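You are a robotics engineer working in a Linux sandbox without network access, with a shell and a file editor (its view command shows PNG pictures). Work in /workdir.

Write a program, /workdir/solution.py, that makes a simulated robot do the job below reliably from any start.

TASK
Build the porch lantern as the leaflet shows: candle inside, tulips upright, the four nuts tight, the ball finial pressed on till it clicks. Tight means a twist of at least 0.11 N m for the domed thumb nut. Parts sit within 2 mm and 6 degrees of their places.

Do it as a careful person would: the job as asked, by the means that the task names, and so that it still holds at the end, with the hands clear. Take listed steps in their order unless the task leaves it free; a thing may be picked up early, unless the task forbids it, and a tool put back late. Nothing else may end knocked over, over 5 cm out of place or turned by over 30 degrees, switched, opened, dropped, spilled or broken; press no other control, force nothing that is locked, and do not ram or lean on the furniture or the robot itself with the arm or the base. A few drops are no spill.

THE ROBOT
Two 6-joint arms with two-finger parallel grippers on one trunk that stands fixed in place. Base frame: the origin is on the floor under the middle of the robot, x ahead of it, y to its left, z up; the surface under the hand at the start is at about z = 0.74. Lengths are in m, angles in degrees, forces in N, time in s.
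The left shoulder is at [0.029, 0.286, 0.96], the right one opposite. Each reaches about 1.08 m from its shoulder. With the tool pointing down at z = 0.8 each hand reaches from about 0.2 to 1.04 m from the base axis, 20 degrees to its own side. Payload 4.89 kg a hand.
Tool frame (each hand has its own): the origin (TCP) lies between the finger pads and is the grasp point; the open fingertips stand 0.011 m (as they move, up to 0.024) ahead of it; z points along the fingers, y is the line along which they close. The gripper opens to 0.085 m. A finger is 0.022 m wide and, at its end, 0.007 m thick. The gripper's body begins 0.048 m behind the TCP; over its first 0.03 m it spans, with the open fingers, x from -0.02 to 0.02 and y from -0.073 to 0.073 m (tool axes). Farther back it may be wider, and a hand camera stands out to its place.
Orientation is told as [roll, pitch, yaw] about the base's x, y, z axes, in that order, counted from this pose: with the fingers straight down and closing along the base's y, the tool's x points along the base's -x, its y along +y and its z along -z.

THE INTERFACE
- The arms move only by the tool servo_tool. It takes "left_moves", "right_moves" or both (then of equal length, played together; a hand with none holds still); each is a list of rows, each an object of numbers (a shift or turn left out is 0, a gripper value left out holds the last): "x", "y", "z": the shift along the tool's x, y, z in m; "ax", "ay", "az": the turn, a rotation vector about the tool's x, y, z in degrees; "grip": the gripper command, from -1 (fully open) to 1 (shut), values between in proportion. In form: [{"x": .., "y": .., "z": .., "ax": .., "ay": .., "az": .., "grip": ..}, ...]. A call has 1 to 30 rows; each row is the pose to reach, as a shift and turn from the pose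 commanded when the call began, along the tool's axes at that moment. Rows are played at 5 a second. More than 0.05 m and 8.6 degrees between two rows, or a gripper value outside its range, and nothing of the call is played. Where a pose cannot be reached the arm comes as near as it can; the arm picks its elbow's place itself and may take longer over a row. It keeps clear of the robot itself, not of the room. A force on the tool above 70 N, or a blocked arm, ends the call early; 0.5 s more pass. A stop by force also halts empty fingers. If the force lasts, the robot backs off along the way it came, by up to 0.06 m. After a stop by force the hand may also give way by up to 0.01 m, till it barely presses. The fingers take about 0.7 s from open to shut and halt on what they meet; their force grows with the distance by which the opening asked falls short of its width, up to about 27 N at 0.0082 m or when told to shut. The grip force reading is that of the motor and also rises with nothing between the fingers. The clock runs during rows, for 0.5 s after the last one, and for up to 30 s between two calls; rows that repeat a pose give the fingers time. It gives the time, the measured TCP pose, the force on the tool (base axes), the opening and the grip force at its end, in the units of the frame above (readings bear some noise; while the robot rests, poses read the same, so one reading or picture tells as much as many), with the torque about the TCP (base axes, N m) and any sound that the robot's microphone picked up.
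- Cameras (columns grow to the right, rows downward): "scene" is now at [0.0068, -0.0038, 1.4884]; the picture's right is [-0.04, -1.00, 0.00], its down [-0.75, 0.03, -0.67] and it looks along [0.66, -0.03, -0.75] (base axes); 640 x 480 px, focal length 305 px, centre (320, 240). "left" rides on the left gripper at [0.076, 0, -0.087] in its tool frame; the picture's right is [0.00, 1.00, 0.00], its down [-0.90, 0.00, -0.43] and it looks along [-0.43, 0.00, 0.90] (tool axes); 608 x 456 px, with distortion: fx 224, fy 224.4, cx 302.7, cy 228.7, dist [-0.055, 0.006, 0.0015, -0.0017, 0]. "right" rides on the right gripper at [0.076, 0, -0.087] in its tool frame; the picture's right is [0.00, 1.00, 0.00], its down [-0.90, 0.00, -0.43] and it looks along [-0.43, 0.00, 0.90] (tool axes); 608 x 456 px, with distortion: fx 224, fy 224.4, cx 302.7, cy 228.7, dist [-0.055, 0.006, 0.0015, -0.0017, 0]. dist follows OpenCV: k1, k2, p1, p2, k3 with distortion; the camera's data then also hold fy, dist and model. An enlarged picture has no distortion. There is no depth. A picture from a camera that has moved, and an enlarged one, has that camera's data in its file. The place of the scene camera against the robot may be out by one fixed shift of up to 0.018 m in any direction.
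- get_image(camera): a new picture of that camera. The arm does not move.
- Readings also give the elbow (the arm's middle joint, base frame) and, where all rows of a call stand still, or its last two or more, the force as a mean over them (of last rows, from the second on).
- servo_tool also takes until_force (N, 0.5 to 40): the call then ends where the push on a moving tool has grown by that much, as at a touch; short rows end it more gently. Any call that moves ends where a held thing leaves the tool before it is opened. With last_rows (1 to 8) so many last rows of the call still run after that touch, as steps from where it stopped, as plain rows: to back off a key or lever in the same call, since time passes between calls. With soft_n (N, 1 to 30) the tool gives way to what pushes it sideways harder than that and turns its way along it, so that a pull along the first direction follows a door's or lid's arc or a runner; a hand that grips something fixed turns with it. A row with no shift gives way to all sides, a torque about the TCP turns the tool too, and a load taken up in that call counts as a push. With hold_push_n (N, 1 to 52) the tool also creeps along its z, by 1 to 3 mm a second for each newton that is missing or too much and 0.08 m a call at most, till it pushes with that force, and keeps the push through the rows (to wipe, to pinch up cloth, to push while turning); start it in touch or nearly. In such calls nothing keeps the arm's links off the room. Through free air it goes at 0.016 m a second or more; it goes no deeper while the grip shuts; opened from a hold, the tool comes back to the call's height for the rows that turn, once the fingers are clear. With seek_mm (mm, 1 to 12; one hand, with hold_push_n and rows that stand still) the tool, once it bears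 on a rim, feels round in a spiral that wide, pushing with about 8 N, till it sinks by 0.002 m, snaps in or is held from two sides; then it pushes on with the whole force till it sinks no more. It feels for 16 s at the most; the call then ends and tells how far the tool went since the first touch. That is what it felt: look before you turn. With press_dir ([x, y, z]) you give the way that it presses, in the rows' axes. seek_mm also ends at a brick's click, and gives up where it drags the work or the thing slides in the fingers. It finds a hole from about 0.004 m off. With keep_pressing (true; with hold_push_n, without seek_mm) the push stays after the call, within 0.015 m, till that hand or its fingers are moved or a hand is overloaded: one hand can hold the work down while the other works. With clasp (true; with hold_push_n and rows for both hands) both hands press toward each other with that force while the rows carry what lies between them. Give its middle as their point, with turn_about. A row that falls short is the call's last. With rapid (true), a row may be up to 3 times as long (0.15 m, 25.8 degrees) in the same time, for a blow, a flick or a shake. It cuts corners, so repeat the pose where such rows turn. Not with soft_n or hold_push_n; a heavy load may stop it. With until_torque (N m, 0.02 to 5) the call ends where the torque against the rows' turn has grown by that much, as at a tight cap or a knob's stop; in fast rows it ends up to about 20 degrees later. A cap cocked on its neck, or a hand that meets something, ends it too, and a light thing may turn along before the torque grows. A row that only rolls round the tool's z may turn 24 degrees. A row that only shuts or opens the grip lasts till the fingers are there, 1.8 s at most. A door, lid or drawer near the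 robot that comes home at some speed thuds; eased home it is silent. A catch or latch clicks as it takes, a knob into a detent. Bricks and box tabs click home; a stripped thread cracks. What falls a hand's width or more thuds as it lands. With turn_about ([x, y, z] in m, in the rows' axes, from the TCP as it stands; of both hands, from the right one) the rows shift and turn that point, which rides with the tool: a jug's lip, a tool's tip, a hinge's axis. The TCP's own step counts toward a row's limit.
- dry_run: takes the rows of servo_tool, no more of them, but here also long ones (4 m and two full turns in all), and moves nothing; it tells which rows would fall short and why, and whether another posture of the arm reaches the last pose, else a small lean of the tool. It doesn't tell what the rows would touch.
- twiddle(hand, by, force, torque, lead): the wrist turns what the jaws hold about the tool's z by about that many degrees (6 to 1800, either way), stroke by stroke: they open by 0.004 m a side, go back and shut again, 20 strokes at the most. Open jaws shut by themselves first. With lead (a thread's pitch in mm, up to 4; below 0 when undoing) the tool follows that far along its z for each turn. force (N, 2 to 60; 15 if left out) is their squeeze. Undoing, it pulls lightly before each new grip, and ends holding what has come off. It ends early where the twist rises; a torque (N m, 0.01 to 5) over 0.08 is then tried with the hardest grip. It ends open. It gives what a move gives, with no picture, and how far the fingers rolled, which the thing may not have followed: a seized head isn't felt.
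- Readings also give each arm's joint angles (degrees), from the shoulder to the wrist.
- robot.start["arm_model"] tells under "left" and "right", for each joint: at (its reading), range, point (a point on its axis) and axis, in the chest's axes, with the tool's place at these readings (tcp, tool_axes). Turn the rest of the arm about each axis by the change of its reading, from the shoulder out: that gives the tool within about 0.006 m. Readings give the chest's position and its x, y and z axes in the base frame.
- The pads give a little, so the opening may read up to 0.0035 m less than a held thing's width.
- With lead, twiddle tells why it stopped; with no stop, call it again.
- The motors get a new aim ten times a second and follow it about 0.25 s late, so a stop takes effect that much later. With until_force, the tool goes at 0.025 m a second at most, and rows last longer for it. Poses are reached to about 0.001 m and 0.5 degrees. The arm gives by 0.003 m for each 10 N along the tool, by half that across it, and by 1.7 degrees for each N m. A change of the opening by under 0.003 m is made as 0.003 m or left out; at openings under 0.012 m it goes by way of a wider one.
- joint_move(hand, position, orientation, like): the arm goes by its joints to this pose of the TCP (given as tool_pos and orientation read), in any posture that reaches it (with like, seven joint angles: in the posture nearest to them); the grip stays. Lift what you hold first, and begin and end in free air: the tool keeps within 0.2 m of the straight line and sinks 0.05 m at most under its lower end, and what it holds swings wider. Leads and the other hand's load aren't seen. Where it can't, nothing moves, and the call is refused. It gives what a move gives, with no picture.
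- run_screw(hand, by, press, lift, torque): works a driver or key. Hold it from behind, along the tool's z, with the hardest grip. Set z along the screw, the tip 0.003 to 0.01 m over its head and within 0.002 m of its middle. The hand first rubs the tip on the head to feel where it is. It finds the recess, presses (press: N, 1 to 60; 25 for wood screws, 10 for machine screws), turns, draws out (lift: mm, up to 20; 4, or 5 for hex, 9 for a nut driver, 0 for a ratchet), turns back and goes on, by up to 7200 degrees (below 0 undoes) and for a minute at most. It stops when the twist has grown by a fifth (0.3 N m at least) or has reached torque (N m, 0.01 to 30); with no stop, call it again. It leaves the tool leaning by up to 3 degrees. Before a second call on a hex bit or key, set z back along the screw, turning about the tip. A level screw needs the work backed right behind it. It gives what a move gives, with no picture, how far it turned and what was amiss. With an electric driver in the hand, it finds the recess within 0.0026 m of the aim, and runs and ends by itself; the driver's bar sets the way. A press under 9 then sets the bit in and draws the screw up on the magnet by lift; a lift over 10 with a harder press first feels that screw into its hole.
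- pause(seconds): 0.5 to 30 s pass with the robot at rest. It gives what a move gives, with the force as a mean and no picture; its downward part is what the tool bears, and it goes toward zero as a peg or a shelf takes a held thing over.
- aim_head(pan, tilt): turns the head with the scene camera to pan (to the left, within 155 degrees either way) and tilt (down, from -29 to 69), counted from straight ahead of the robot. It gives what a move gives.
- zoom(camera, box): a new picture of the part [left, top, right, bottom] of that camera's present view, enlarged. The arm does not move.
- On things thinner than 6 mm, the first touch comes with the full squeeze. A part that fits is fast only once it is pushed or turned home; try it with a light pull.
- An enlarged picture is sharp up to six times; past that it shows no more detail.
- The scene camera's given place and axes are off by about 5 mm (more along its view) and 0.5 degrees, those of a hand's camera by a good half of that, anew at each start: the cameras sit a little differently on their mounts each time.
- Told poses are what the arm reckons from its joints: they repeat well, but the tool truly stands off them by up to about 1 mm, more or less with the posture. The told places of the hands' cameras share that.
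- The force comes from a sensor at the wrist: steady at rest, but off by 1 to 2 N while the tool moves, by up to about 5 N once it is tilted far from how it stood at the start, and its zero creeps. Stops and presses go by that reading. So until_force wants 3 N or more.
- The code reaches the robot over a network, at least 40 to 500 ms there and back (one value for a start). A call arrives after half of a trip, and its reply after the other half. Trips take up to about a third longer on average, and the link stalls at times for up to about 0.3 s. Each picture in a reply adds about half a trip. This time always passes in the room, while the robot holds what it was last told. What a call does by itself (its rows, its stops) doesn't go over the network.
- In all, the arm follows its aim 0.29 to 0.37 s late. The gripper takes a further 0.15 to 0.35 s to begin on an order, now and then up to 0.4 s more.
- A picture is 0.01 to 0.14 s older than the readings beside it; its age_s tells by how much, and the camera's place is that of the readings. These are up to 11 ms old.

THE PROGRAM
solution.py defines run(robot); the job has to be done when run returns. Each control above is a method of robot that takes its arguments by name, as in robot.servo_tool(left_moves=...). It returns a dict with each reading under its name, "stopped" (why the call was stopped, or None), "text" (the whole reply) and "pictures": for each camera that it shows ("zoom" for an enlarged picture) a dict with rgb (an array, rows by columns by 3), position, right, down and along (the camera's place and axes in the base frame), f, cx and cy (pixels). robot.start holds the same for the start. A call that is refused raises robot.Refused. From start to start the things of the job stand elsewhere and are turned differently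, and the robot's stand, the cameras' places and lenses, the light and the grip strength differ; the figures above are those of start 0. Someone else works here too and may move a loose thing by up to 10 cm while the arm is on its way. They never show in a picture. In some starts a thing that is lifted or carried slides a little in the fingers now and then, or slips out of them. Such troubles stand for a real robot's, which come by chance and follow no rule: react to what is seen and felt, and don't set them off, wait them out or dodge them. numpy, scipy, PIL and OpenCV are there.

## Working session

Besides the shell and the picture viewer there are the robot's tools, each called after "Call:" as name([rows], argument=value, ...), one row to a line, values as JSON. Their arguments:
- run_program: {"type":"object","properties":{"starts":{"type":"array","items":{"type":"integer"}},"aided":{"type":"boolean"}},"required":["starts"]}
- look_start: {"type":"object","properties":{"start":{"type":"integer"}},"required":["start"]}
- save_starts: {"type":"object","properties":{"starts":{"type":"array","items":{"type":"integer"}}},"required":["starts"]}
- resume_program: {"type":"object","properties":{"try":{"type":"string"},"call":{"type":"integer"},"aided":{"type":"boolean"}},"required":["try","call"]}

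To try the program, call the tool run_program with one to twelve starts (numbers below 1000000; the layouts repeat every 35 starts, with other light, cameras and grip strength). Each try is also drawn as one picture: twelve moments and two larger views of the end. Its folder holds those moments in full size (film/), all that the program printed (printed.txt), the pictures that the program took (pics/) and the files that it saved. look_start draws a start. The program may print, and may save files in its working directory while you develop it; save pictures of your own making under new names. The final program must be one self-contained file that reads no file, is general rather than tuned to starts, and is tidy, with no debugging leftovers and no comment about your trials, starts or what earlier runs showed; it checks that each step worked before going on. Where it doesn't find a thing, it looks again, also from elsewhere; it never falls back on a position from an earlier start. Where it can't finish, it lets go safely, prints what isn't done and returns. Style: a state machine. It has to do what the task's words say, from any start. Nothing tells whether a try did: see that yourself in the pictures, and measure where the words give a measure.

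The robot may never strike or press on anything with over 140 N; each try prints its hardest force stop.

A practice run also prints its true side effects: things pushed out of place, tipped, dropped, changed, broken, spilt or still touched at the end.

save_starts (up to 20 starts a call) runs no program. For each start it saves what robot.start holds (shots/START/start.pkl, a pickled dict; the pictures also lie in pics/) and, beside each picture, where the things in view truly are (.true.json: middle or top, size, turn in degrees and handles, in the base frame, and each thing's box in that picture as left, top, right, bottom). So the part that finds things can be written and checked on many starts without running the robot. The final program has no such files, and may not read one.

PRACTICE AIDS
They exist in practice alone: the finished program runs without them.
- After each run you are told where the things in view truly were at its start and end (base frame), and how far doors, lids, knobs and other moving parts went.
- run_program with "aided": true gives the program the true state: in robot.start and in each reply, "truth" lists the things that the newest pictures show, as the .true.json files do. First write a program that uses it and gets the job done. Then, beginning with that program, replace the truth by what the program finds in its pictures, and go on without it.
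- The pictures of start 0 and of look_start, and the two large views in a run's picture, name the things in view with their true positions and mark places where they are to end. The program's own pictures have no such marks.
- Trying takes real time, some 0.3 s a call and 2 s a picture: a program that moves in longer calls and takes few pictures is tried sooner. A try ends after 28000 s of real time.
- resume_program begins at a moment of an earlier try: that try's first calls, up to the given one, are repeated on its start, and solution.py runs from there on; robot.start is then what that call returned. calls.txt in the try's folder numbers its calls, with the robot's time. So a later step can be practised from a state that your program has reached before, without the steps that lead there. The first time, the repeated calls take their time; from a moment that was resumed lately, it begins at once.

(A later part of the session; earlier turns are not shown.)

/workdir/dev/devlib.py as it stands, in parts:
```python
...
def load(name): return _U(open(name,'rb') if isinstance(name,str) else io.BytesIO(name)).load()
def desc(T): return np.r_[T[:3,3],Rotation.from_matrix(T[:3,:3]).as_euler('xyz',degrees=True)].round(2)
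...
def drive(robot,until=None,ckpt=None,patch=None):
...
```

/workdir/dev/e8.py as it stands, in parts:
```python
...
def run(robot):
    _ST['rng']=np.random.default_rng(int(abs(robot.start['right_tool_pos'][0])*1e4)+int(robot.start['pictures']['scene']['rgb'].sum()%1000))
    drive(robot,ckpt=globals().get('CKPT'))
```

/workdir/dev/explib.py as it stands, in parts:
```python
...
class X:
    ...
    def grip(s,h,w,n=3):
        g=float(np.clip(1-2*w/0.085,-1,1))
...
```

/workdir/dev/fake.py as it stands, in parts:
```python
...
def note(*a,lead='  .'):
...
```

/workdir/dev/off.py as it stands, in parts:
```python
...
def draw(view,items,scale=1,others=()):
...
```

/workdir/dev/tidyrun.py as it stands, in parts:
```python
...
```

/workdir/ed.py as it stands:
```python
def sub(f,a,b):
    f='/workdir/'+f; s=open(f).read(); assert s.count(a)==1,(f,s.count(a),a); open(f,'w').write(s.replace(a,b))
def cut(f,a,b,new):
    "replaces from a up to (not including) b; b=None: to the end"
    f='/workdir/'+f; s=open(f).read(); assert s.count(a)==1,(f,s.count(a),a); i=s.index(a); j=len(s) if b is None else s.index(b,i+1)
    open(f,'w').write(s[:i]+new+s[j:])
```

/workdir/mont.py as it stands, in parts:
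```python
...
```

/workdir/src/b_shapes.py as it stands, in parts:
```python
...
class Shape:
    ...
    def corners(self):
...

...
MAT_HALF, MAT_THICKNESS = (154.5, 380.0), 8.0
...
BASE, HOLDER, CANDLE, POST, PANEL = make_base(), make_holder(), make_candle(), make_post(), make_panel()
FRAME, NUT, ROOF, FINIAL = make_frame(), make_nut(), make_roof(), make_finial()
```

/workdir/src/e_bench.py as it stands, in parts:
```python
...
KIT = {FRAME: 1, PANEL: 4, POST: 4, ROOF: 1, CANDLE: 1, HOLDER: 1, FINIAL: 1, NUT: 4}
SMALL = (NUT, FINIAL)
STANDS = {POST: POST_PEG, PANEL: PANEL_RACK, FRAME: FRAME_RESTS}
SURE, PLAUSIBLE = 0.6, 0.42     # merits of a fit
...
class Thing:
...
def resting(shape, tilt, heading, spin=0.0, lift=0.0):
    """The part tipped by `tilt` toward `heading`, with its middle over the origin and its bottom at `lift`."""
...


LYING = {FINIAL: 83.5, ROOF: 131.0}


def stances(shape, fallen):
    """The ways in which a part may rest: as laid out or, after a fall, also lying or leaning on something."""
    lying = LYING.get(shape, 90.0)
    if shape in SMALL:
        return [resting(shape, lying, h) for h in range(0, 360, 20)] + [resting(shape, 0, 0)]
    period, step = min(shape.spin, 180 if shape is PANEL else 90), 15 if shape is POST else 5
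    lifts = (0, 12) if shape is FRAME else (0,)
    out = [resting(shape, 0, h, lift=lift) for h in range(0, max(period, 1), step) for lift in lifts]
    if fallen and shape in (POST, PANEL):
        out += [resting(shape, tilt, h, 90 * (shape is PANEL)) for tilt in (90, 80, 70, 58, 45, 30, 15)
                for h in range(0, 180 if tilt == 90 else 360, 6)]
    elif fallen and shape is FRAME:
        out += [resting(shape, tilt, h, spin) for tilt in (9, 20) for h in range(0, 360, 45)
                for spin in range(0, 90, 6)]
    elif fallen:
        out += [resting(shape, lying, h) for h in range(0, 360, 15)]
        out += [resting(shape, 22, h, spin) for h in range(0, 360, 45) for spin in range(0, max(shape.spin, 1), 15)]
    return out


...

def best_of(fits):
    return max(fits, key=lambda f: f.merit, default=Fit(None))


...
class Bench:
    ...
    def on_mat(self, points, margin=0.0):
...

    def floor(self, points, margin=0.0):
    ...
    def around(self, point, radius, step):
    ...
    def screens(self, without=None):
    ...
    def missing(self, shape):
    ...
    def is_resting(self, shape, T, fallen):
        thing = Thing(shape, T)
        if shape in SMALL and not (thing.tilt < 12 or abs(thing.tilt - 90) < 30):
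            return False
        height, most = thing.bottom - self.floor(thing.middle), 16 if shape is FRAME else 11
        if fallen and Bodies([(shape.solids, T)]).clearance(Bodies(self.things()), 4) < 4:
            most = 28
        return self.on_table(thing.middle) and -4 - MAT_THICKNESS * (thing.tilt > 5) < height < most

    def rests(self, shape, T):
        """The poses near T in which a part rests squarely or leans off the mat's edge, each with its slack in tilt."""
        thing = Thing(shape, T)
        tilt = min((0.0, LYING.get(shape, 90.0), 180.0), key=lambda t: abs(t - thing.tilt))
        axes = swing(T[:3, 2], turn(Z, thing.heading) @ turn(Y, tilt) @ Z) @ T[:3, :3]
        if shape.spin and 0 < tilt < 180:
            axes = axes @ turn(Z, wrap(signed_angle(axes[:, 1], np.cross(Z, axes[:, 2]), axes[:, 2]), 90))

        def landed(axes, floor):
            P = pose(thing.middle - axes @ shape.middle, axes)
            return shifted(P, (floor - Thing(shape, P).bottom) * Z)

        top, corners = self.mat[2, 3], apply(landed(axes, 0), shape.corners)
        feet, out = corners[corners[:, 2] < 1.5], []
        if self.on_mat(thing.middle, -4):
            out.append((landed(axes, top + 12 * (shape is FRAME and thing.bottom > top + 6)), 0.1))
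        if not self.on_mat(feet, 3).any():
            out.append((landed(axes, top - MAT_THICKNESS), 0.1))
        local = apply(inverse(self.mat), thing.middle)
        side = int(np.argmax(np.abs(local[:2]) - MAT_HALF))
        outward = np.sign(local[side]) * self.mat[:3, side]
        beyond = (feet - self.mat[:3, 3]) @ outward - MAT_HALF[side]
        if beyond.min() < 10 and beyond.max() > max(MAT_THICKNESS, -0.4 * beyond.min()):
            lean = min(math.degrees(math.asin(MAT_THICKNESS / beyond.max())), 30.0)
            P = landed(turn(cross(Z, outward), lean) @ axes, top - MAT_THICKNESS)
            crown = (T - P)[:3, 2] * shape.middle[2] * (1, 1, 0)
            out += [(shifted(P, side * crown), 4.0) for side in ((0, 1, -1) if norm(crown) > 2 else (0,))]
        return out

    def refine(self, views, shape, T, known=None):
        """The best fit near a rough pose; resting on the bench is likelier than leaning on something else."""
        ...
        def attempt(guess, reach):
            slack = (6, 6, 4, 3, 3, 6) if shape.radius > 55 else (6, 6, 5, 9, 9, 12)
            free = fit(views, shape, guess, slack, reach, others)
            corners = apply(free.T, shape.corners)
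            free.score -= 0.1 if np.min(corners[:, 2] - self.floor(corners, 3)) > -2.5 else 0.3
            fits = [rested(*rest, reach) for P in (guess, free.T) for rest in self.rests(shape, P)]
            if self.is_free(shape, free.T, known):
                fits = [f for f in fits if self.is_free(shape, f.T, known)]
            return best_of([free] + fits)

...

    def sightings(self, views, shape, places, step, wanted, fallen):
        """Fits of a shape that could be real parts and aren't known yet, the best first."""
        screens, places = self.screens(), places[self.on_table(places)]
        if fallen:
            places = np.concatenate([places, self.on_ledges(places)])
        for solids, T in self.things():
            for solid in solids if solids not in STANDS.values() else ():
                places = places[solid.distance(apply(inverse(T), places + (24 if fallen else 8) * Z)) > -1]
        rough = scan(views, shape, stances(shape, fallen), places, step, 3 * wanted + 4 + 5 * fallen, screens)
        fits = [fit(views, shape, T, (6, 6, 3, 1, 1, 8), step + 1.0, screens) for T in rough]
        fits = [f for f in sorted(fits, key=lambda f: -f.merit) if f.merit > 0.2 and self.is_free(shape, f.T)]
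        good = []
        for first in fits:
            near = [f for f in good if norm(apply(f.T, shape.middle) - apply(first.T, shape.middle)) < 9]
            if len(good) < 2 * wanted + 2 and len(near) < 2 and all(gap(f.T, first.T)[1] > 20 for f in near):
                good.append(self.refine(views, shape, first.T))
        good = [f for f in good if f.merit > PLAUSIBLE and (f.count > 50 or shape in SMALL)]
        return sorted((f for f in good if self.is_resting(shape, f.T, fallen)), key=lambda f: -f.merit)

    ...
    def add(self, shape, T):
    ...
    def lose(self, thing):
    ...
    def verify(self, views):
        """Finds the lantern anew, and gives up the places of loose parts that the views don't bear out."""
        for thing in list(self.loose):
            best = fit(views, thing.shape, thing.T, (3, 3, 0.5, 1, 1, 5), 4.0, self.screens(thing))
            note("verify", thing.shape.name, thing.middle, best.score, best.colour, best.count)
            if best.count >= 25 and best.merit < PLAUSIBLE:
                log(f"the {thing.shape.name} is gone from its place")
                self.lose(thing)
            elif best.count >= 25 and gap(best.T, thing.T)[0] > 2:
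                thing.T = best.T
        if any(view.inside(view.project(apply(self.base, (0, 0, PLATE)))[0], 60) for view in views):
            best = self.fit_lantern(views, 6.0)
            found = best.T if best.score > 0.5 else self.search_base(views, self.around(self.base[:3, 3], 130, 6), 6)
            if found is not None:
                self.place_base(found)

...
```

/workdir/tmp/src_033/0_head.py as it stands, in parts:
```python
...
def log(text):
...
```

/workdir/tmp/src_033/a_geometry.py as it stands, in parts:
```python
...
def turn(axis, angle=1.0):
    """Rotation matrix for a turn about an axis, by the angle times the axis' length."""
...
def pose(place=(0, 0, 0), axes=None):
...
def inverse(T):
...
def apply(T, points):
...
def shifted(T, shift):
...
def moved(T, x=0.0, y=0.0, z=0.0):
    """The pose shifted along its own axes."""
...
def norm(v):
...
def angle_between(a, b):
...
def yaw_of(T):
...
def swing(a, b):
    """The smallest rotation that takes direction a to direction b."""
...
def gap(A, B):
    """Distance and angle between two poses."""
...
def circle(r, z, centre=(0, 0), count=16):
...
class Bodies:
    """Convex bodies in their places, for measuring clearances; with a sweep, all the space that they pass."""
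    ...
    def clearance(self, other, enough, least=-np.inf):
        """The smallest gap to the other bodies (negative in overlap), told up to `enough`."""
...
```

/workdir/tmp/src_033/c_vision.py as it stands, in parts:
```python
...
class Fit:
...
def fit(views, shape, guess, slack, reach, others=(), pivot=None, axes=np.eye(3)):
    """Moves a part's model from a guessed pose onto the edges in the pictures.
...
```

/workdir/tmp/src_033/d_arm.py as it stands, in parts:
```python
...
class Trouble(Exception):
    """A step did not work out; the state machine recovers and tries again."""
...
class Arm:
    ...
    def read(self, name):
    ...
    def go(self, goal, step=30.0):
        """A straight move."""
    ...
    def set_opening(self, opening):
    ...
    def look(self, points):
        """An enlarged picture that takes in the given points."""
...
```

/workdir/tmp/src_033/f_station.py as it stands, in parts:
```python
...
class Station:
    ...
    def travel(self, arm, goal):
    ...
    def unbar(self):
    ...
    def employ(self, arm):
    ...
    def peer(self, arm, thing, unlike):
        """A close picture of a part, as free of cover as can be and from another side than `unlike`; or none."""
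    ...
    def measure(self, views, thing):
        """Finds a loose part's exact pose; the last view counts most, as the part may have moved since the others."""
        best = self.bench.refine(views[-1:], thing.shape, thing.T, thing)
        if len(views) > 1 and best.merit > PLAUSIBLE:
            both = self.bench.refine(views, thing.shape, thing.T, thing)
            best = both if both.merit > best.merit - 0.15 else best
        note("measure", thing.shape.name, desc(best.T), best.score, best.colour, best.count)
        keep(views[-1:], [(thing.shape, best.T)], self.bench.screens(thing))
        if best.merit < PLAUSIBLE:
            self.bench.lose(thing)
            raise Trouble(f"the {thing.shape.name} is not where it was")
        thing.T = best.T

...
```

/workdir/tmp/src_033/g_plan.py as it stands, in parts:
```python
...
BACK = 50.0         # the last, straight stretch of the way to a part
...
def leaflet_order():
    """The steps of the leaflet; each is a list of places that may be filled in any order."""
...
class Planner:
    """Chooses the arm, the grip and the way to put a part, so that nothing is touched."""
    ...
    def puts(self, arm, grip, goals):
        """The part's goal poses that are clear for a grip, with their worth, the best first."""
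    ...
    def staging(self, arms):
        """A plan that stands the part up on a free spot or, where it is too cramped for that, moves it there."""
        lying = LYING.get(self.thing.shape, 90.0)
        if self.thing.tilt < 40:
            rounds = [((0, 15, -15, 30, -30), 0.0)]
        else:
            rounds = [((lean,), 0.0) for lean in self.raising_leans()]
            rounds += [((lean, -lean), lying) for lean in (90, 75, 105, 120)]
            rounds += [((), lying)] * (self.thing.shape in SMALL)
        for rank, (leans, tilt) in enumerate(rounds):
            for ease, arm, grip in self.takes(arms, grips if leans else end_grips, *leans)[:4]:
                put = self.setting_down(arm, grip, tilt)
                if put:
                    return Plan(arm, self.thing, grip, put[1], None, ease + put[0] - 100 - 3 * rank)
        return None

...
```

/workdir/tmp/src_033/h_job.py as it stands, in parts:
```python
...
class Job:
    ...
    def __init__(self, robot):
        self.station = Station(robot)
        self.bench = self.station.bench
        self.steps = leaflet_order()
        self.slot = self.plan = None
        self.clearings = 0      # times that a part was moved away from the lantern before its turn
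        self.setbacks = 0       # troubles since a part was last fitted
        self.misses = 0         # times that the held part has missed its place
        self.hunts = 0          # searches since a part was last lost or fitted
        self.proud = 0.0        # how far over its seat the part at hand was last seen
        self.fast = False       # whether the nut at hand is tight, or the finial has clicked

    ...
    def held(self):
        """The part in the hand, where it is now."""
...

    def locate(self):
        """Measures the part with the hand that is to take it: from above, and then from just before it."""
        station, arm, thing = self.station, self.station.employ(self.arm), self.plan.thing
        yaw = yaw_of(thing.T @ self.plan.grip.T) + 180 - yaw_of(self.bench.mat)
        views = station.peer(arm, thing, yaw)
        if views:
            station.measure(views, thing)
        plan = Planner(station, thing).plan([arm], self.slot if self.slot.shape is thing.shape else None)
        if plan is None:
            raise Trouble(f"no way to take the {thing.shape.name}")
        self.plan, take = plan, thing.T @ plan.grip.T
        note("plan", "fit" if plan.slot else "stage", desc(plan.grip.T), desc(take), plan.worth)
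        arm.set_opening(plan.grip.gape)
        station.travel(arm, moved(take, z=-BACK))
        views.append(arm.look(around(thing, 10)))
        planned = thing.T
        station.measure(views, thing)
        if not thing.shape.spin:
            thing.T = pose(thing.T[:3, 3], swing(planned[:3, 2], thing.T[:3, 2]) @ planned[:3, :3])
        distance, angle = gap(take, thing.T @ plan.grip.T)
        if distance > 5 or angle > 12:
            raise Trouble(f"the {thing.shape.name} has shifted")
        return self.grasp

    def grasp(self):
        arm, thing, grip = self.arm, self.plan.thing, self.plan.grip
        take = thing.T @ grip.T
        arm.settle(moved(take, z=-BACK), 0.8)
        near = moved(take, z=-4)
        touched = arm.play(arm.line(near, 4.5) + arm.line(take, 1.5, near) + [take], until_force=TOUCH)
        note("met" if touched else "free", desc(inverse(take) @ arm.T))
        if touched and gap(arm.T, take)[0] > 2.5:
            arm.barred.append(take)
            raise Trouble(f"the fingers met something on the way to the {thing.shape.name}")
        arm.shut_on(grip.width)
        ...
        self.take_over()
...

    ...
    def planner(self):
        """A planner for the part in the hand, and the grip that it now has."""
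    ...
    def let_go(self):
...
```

```bash
cd /workdir; python3 - <<'P'
from ed import sub,cut
E,F,H='src/e_bench.py','src/f_station.py','src/h_job.py'
sub(E,'''LYING = {FINIAL: 83.5, ROOF: 131.0}
''','''LYING = {FINIAL: 83.5, ROOF: 131.0}
ON_BALL = 100.0     # tilted further than this, the finial stands on its ball
''')
sub(E,'''        return [resting(shape, lying, h) for h in range(0, 360, 20)] + [resting(shape, 0, 0)]
''','''        out = [resting(shape, lying, h) for h in range(0, 360, 20)] + [resting(shape, 0, 0)]
        return out + [resting(shape, tilt, h) for tilt in (120, 150) for h in range(0, 360, 30) if shape is FINIAL]
''')
sub(E,'''def best_of(fits):''','''def tumbled(shape, T):
    """Poses about the same middle that a part may have if it has rolled or leans on something."""
    if shape in SMALL:
        ways = [(0, 0), (180, 0)] + [(tilt, h) for tilt in (30, 150) for h in range(0, 360, 60)]
        ways += [(tilt, h) for tilt in (60, 90, 120) for h in range(0, 360, 36)]
        turned = [turn(Z, h) @ turn(Y, tilt) for tilt, h in ways]
    else:
        turned = [turn(axis, 20) @ T[:3, :3] for axis in circle(1, 0, count=8) if shape not in STANDS]
    return [pose(apply(T, shape.middle) - axes @ shape.middle, axes) for axes in turned]


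def best_of(fits):''')
sub(E,'''        if shape in SMALL and not (thing.tilt < 12 or abs(thing.tilt - 90) < 30):
            return False
''','''        square = thing.tilt < 12 or 60 < thing.tilt < (120 if shape is NUT else 181)
        if shape in SMALL and not square and self.on_mat(thing.middle, 12) == self.on_mat(thing.middle, -12):
            return False
''')
sub(E,'''        local = apply(inverse(self.mat), thing.middle)
        side =''','''        if shape is FINIAL and thing.tilt > ON_BALL:
            out.append((landed(T[:3, :3], self.floor(thing.middle)), 12.0))
        local = apply(inverse(self.mat), thing.middle)
        side =''')
sub(E,'''            free.score -= 0.1 if np.min(corners[:, 2] - self.floor(corners, 3)) > -2.5 else 0.3
''','''            sunk = np.max(self.floor(corners, 3) - corners[:, 2])
            free.score -= np.interp(sunk, (2.5, 4.5), (0.1, 0.3))
''')
sub(E,'''    def sightings(self''','''    def examine(self, views, thing):
        """The best fit of a known part in close views, whichever way it may be tilted."""
        shape, others = thing.shape, self.screens(thing)
        best = self.refine(views, shape, thing.T, thing)
        rough = best_of(fit(views, shape, P, (6, 6, 4, 20, 20, 20), 4.0, others) for P in tumbled(shape, best.T))
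        if rough.merit > best.merit + 0.08:
            rival = self.refine(views, shape, rough.T, thing)
            best = rival if rival.merit > best.merit + 0.06 else best
        return best

    def sightings(self''')
sub(F,'''        """Finds a loose part's exact pose; the last view counts most, as the part may have moved since the others."""
        best = self.bench.refine(views[-1:], thing.shape, thing.T, thing)
        if len(views) > 1 and best.merit > PLAUSIBLE:
            both = self.bench.refine(views, thing.shape, thing.T, thing)
            best = both if both.merit > best.merit - 0.15 else best
''','''        """Finds a loose part's exact pose, and returns the views that count: only the last if it has moved since."""
        best = self.bench.examine(views[-1:], thing)
        if len(views) > 1 and best.merit > PLAUSIBLE:
            both = self.bench.examine(views, thing)
            best, views = (both, views) if both.merit > best.merit - 0.15 else (best, views[-1:])
''')
sub(F,'''        thing.T = best.T

    def measure_held''','''        thing.T = best.T
        return views

    def measure_held''')
sub(H,'''        self.slot = self.plan = None
        self.clearings''','''        self.slot = self.plan = None
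        self.views = []         # close pictures of the part that is about to be taken
        self.clearings''')
cut(H,'    def locate(self):','    def grasp(self):','''    def locate(self):
        """Measures the part from above, with the hand that is to take it."""
        station, arm, thing = self.station, self.station.employ(self.arm), self.plan.thing
        yaw = yaw_of(thing.T @ self.plan.grip.T) + 180 - yaw_of(self.bench.mat)
        self.views = station.peer(arm, thing, yaw)
        if self.views:
            station.measure(self.views, thing)
        return self.approach

    def approach(self):
        """Brings the fingers just before the part and measures it again; if it lies otherwise, they come anew."""
        station, arm, thing = self.station, self.arm, self.plan.thing
        plan = Planner(station, thing).plan([arm], self.slot if self.slot.shape is thing.shape else None)
        if plan is None:
            raise Trouble(f"no way to take the {thing.shape.name}")
        self.plan, planned, take = plan, thing.T, thing.T @ plan.grip.T
        note("plan", "fit" if plan.slot else "stage", desc(plan.grip.T), desc(take), plan.worth)
        arm.set_opening(plan.grip.gape)
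        station.travel(arm, moved(take, z=-BACK))
        self.views = station.measure(self.views[-2:] + [arm.look(around(thing, 10))], thing)
        if not thing.shape.spin:
            thing.T = pose(thing.T[:3, 3], swing(planned[:3, 2], thing.T[:3, 2]) @ planned[:3, :3])
        distance, angle = gap(take, thing.T @ plan.grip.T)
        if distance < 5 and angle < 12:
            return self.grasp
        self.setbacks += 0.5
        if self.setbacks % 2 == 0:
            raise Trouble(f"the {thing.shape.name} keeps shifting")
        return self.approach

''')
sub('src/g_plan.py','for lean in (90, 75, 105, 120)]','for lean in (90, 75, 105, 120, 135)]')
P
cd dev; cat > v6.py <<'P'
exec(open("/workdir/dev/tidyrun.py").read())
def show(tag,shape,f):
    th=Thing(shape,f.T); print(tag,th.middle,round(th.tilt),round(th.heading),round(th.bottom,1),round(f.merit,2),f.count)
for case in ('033_start31_right','033_start25_left'):
    b,views,shape,T=load(f'/workdir/tmp/case_{case}.pkl'); mid=apply(T,shape.middle)
    for tilt,h in ((0,0),(83.5,-40),(83.5,140))[:1 if shape is HOLDER else 5]:
        G=shifted(resting(shape,tilt,h),(*mid[:2],b.floor(mid))); th=b.add(shape,G)
        t=_time.time()
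        f=b.examine(views[:1],th); show(f'{tilt} first',shape,f); th.T=f.T
        show('   last',shape,b.examine(views[1:],th)); show('   both',shape,b.examine(views,th)); b.loose.remove(th); print('    ',round(_time.time()-t,1),'s')
P
OMP_NUM_THREADS=1 python3 v6.py; grep -n -A3 "locate" ../runs/032_start105/log.txt | head -20; python3 - <<'P'
import json,glob,os
for f in sorted(glob.glob('/workdir/runs/032_start105/pics/*_zoom.json'))[:25]:
    p=json.load(open(f)); print(os.path.basename(f),p['position'],p['f'])
P
```

```text
0 first [ 815.35 -412.85  754.2 ] 12 -111 741.1 0.67 87
   last [ 813.22 -411.98  758.7 ] 26 -86 741.2 0.74 104
   both [ 813.81 -411.98  758.14] 25 -85 741.0 0.66 204
     0.4 s
0 first [614.22  83.61 756.24] 152 -41 742.3 0.77 83
   last [614.56  83.37 756.14] 152 -41 742.3 0.74 82
   both [614.41  83.43 756.08] 152 -41 742.2 0.73 164
     1.7 s
83.5 first [613.78  83.95 756.85] 6 -78 741.7 0.57 57
   last [614.57  83.37 756.1 ] 151 -40 742.3 0.71 82
   both [614.4   83.43 756.02] 152 -41 742.1 0.73 164
     1.9 s
83.5 first [614.21  83.61 756.22] 152 -41 742.3 0.77 83
   last [614.55  83.37 756.14] 152 -41 742.3 0.75 82
   both [614.41  83.43 756.08] 152 -41 742.2 0.73 164
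     1.6 s
26: [48 t=107 k2] locate holder right
27-  . measure holder [ 537.74 -294.11  748.46    0.01    0.      0.18] 0.9 0.99 104
28-  . plan fit [  0.     0.    28.11 180.     0.   180.  ] [ 537.74 -294.11  776.57  179.99   -0.   -179.82] 13.95
29-  . measure holder [ 537.89 -294.05  748.55    0.01    0.01    0.2 ] 0.77 1.0 208
--
50: [75 t=187 k13] locate candle left
51-  . measure candle [508.64  48.56 747.47   0.     0.01   0.  ] 0.83 0.92 107
52-  . plan fit [  0.     0.    44.89 180.     0.   135.  ] [ 508.65   48.56  792.36 -179.99   -0.01  135.  ] 14.04
53-  . measure candle [508.51  48.44 747.69   0.02   0.03   0.  ] 0.81 0.93 214
--
74: [99 t=238 k24] locate post left
75-  . measure post [645.23 130.26 748.08   0.03  -0.01  90.05] 0.78 1.0 112
76-  . plan fit [  0.     0.   108.23 180.     0.    90.  ] [ 645.28  130.24  856.3   179.99   -0.03 -179.95] 12.44
77-  . measure post [645.22 130.44 747.97   0.01  -0.06  89.72] 0.82 0.99 227
--
96: [120 t=288 k32] locate post left
97-  . measure post [645.24 190.47 748.07  -0.04  -0.03 179.5 ] 0.86 0.99 115
98-  . plan fit [   0.      0.    108.23 -180.      0.    -90.  ] [ 645.29  190.39  856.29 -179.97   -0.04   89.5 ] 10.75
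99-  . measure post [645.04 190.43 748.31  -0.08  -0.03 179.51] 0.87 0.96 228
--
004_zoom.json [0.0063, -0.004, 1.4877] 852.5
007_zoom.json [0.6105, 0.0063, 1.1674] 368.9
009_zoom.json [0.5381, -0.008, 1.0933] 589.8
012_zoom.json [0.5713, -0.011, 1.1004] 473.4
014_zoom.json [0.6717, 0.0417, 1.093] 457.4
017_zoom.json [0.5566, 0.1534, 1.0499] 456.6
019_zoom.json [0.6673, -0.0072, 1.0986] 579.7
022_zoom.json [0.557, -0.1695, 1.051] 475.4
024_zoom.json [0.6726, -0.0572, 1.0929] 461.1
027_zoom.json [0.6335, 0.0429, 1.098] 495.0
030_zoom.json [0.6394, 0.1017, 1.1271] 348.2
032_zoom.json [0.5781, 0.286, 1.1267] 348.1
036_zoom.json [0.6098, 0.0039, 1.1649] 367.8
039_zoom.json [0.5357, -0.011, 1.0956] 582.2
041_zoom.json [0.6303, 0.04, 1.1004] 492.1
044_zoom.json [0.6713, -0.0606, 1.0956] 458.7
046_zoom.json [0.554, -0.1719, 1.0521] 469.8
049_zoom.json [0.6661, -0.0119, 1.1004] 570.3
051_zoom.json [0.554, 0.1505, 1.0525] 456.4
054_zoom.json [0.6707, 0.0381, 1.095] 454.2
056_zoom.json [0.6315, -0.0623, 1.1003] 472.1
059_zoom.json [0.6387, -0.0909, 1.1262] 347.0
061_zoom.json [0.5791, -0.2775, 1.1251] 347.0
064_zoom.json [0.5368, -0.3765, 1.0382] 1321.5
068_zoom.json [0.4608, -0.2965, 0.9136] 1176.7
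```

```bash
cd /workdir; python3 - <<'P'
from ed import sub,cut
H='src/h_job.py'
sub(H,'''        self.setbacks += 0.5
        if self.setbacks % 2 == 0:
            raise''','''        self.approaches += 1
        if self.approaches == 3:
            raise''')
sub(H,'''        self.views = station.peer(arm, thing, yaw)
''','''        self.views, self.approaches = station.peer(arm, thing, yaw), 0
''')
sub(H,'''        self.clearings = 0 ''','''        self.approaches = 0     # times that it lay otherwise than the fingers had come for it
        self.clearings = 0 ''')
P
cd dev; cat > r1.py <<'P'
"regression of examine() on the stored close views of round parts"
exec(open("/workdir/dev/off.py").read())
import re,collections
runs=sorted(sum((glob.glob(f'/workdir/runs/{p}_start*') for p in sys.argv[2:]),[]))[int(sys.argv[1])::2]
stat=collections.Counter()
for d in runs:
    L=open(d+'/log.txt').read().splitlines(); lastck=None
    for i,l in enumerate(L):
        m=re.match(r' ?\[(\d+) t=\d+ k(\d+)\] (\w+) (\w+)',l)
        if not m: continue
        if m[3]=='choose': lastck=int(m[1])
        if m[3]!='locate': continue
        nxt=[x for x in L[i+1:i+8] if re.match(r' ?\[',x)][:1]
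        if not nxt or 'grasp' not in nxt[0]: continue
        k=int(m[2]); ks=[glob.glob(f'{d}/k{j:03d}.pkl') for j in (k,k+1)]
        if sum('measure' in x for x in L[i+1:i+4])<2: continue
        (v0,it0,_),(v1,it1,_)=load(ks[0][0]),load(ks[1][0]); shape,ref=it1[0]
        if shape in STANDS or it0[0][0] is not shape: continue
        b=load(glob.glob(f'{d}/ck{lastck:04d}_choose.pkl')[0])[0].bench
        mid=apply(ref,shape.middle); th=min((t for t in b.loose if t.shape is shape),key=lambda t:norm(t.middle-mid))
        T0=th.T; out=[]
        for vs in ([v0],[v1],[v0,v1]):
            if len(vs)==2 or vs[0] is v1: th.T=first
            f=b.examine(vs,th)
            if vs==[v0]: first=f.T
            out.append((round(norm(apply(f.T,shape.middle)-mid),1),round(angle_between(f.T[:3,2],ref[:3,2])),round(f.merit,2)))
        stat[shape.name]+=1
        if out[2][0]>1 or out[2][1]>6 or out[0][0]>3 or out[0][1]>15 or out[1][1]>15: print(os.path.basename(d),k,shape.name,'tilt',round(Thing(shape,ref).tilt),out,'old first',round(angle_between(it0[0][1][:3,2],ref[:3,2])),flush=True)
print(stat)
P
(OMP_NUM_THREADS=1 python3 r1.py 0 030 032 028 > ../tmp/r1a.txt 2>&1 &  OMP_NUM_THREADS=1 python3 r1.py 1 030 032 028 > ../tmp/r1b.txt 2>&1; wait); cat ../tmp/r1a.txt ../tmp/r1b.txt
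```

```text
Traceback (most recent call last):
  File "/workdir/dev/r1.py", line 19, in <module>
    b=load(glob.glob(f'{d}/ck{lastck:04d}_choose.pkl')[0])[0].bench
                             ^^^^^^^^^^^^
TypeError: unsupported format string passed to NoneType.__format__
Traceback (most recent call last):
  File "/workdir/dev/r1.py", line 19, in <module>
    b=load(glob.glob(f'{d}/ck{lastck:04d}_choose.pkl')[0])[0].bench
                             ^^^^^^^^^^^^
TypeError: unsupported format string passed to NoneType.__format__
```

```bash
cd /workdir/dev; sed -i 's/\\\] (\\w+) (\\w+)/\\] (\\w+)/' r1.py; (OMP_NUM_THREADS=1 python3 r1.py 0 030 032 028 > ../tmp/r1a.txt 2>&1 &  OMP_NUM_THREADS=1 python3 r1.py 1 030 032 028 > ../tmp/r1b.txt 2>&1; wait); cat ../tmp/r1a.txt ../tmp/r1b.txt
```

```text
Still running in the background as job /tmp/bash_jobs.1000/2a38d556fce4 (pid 19425).
```

```bash
cd /workdir/dev; cat > s1.py <<'P'
"stress: takes round parts again and again and drops them at the mat's edge or close by other things"
LIMIT=globals().get('LIMIT',2600)
def log(text): note(text,lead='#')
class Stress(Job):
    def setup(s,seed):
        s.rng=np.random.default_rng(seed); s.phase=0; s.queue=[HOLDER,CANDLE]*2; s.spots={}; s.bad=[]; s.results=[]; s.troubles=0; s.how={}
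        s.slots={st[0].shape:st[0] for st in leaflet_order()}
    def clearing(s): return False
    def done(s,ok,shape):
        tag=s.how.get(shape,'laid'); s.results.append((shape.name,ok,s.setbacks)); note('TRIAL',shape.name,tag,ok,s.setbacks,lead='##')
        if not ok or s.setbacks>=2.5: print('ok but' if ok else 'FAIL',shape.name,tag,'call',s.station.arms[0].robot.n,s.setbacks)
        s.queue.pop(0); s.setbacks=s.hunts=0; s.station.unbar()
    def choose(s):
        b=s.bench
        if s.station.readings['time']>LIMIT: return s.finish
        if s.phase==0 and not s.queue: s.phase=1
        if s.phase==1:
            s.steps=[x for x in s.steps if x]
            if s.setbacks>5 or s.hunts>1:
                sh=s.steps.pop(0)[0].shape; print('FAIL building',sh.name,s.how.get(sh),s.station.arms[0].robot.n); KIT[sh]-=b.missing(sh); s.setbacks=s.hunts=0; b.lost=[]
            if s.steps[0][0].shape is not NUT: return Job.choose(s)
            s.phase=2; s.queue=[FINIAL,NUT,ROOF]+[FINIAL,NUT,NUT,FINIAL,NUT,ROOF]*9
        if not s.queue: return s.finish
        shape=s.queue[0]; s.slot=s.slots[shape]; s.plan=None
        things=[t for t in b.loose if t.shape is shape and all(norm(t.middle-p)>15 for p in s.bad)]
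        spot=s.spots.get(shape); thing=min(things,key=lambda t:norm(t.middle-spot),default=None) if spot is not None else (things or [None])[0]
        if s.setbacks>5 or (s.hunts>=1 and b.missing(shape)) or (not things and not b.missing(shape)):
            s.done(False,shape); b.lost=[]; s.spots.pop(shape,None); s.how.pop(shape,None)
            if b.missing(shape): KIT[shape]-=b.missing(shape)
            elif thing: s.bad.append(thing.middle)
            if shape is not NUT or len(things)<2: s.queue=[q for q in s.queue if q is not shape]
            return s.choose
        if b.lost or b.missing(shape): return s.hunt
        s.plan=Planner(s.station,thing).plan(s.station.arms,s.slot); s.spots[shape]=thing.middle
        if not s.plan:
            s.station.unbar(); b.lose(thing); s.setbacks+=2; raise Trouble(f'no way to take a {shape.name}')
        return s.locate
    def leave(s):
        s.spots[s.arm.held.shape]=apply(s.plan.goal,s.arm.held.shape.middle); return Job.leave(s)
    def carry(s):
        if s.phase==1: return Job.carry(s)
        b,arm,rng=s.bench,s.arm,s.rng; shape=arm.held.shape; planner,grip=s.planner(); r=shape.radius*(0.8 if shape in SMALL else 0.85)
        things=Bodies(b.things())
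        for attempt in range(3000):
            if attempt%600==0: edge=rng.random()<(0.5 if shape in SMALL else 0.7)
            p=np.array([rng.uniform(-175,185),rng.uniform(-400,400),0]); out=np.max(np.abs(p[:2])-MAT_HALF)
            if edge and not -3<out<r*0.7: continue
            if p[0]<-150 and shape is not NUT: continue
            tilt=0 if shape not in SMALL else rng.choice([50,62,70])
            G=shifted(resting(shape,tilt,rng.uniform(0,360)),apply(b.mat,p)+rng.choice([1,1,6,14] if tilt else [1])*Z)
            room=Bodies([(shape.solids,G)]).clearance(things,30)
            if room<5 or (not edge and room>14): continue
            if planner.puts(arm,grip,[G]): break
        else: raise Trouble('no stress spot')
        above=lambda h:shifted(G,h*Z)@inverse(arm.held.T)
        s.station.travel(arm,above(25)); arm.go(above(0),8); s.done(True,shape); s.let_go()
        s.how[shape]=('edge%.0f'%out) if edge else 'near%.0f'%room; note('SCATTER',shape.name,s.how[shape],apply(G,shape.middle),lead='##')
        s.spots[shape]=apply(G,shape.middle); b.lose(Thing(shape,G))
        return s.hunt
    def report(s):
        print(len(s.results),'trials,',sum(not r[1] for r in s.results),'failed')
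_Job=Job
def run(robot):
    seed=int(abs(robot.start['right_tool_pos'][0])*1e4)+int(robot.start['pictures']['scene']['rgb'].sum()%1000)
    global Job
    def make(r):
        global Job
        Job=_Job; j=Stress(r); j.setup(seed); return j
    if not globals().get('CKPT'): Job=make
    drive(robot,ckpt=globals().get('CKPT'))
P
sleep 200; cat ../tmp/r1a.txt ../tmp/r1b.txt
```

```text
030_start14 184 finial tilt 1 [(1.2, 6, np.float64(0.76)), (1.9, 1, 0.74), (0.9, 13, np.float64(0.66))] old first 1
030_start21 151 nut tilt 90 [(1.0, 0, 0.78), (0.0, 0, 0.83), (1.8, 1, np.float64(0.66))] old first 0
030_start23 160 nut tilt 90 [(1.0, 0, 0.78), (0.0, 0, 0.88), (1.8, 2, np.float64(0.71))] old first 0
030_start38 107 nut tilt 0 [(5.2, 141, np.float64(0.82)), (0.1, 0, 0.84), (0.7, 0, 0.67)] old first 0
032_start124 172 finial tilt 83 [(1.5, 0, 0.84), (0.0, 0, 0.74), (1.2, 1, 0.56)] old first 0
030_start16 0 holder tilt 19 [(3.2, 12, 0.81), (0.3, 0, 0.79), (0.0, 0, 0.73)] old first 11
030_start22 132 nut tilt 1 [(1.6, 1, 0.76), (1.6, 1, 0.84), (1.2, 1, 0.71)] old first 1
032_start16 156 nut tilt 0 [(0.6, 0, 0.76), (0.5, 0, 0.86), (1.2, 0, np.float64(0.71))] old first 0
Counter({'nut': 131, 'finial': 30, 'holder': 15, 'candle': 14, 'roof': 12})
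```

```bash
cd /workdir; cat tmp/r1a.txt | tail -3; cd dev; cat > v7.py <<'P'
exec(open("/workdir/dev/off.py").read())
def show(tag,shape,f):
    th=Thing(shape,f.T); print(tag,th.middle,round(th.tilt),round(th.heading),round(th.bottom,1),round(f.merit,2),f.count)
ims=[]
for run,k in (('030_start14',184),('030_start21',151)):
    d=f'/workdir/runs/{run}'
    (v0,it0,_),(v1,it1,_)=load(f'{d}/k{k:03d}.pkl'),load(f'{d}/k{k+1:03d}.pkl'); shape,ref=it1[0]
    cks=[load(f) for f in sorted(glob.glob(d+'/ck*_choose.pkl'))]; b=[c for c in cks if c[3]<=k][-1][0].bench
    mid=apply(ref,shape.middle); th=min((t for t in b.loose if t.shape is shape),key=lambda t:norm(t.middle-mid)); print(b.mat[2,3])
    show('old first',shape,Fit(it0[0][1])); show('old',shape,Fit(ref))
    for vs in ([v0],[v1],[v0,v1]): show('refine',shape,b.refine(vs,shape,th.T,th)); f=b.examine(vs,th); show('examine',shape,f)
    ims.append(np.hstack([draw(v,[(shape,f.T)]) for v in (v0,v1)]))
cv2.imwrite('/workdir/tmp/v7.png',np.vstack(ims))
P
OMP_NUM_THREADS=1 python3 v7.py
```

```text
030_start38 107 nut tilt 0 [(5.2, 141, np.float64(0.82)), (0.1, 0, 0.84), (0.7, 0, 0.67)] old first 0
032_start124 172 finial tilt 83 [(1.5, 0, 0.84), (0.0, 0, 0.74), (1.2, 1, 0.56)] old first 0
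Counter({'nut': 160, 'finial': 39, 'holder': 15, 'candle': 15, 'roof': 15})
748.91601493902
old first [595.6    8.6  763.25] 0 -22 748.9 0.0 0
old [595.35   8.83 764.92] 1 -97 750.5 0.0 0
refine [595.93   8.43 763.98] 6 152 748.9 0.76 46
examine [595.93   8.43 763.98] 6 152 748.9 0.76 46
refine [596.05   9.44 763.26] 0 44 748.9 0.76 72
examine [596.05   9.44 763.26] 0 44 748.9 0.76 72
refine [595.36   8.82 764.95] 1 -112 750.5 0.68 123
examine [595.36   8.82 764.95] 1 -112 750.5 0.68 123
748.3317261242863
old first [ 364.37 -160.67  748.43] 90 -79 740.3 0.0 0
old [ 363.38 -160.85  748.42] 90 -79 740.3 0.0 0
refine [ 364.36 -160.65  748.43] 90 -79 740.3 0.78 85
examine [ 364.36 -160.65  748.43] 90 -79 740.3 0.78 85
refine [ 363.39 -160.84  748.43] 90 -79 740.3 0.83 73
examine [ 363.39 -160.84  748.43] 90 -79 740.3 0.83 73
refine [ 364.29 -160.54  746.93] 89 -79 738.7 0.66 161
examine [ 364.29 -160.54  746.93] 89 -79 738.7 0.66 161
```

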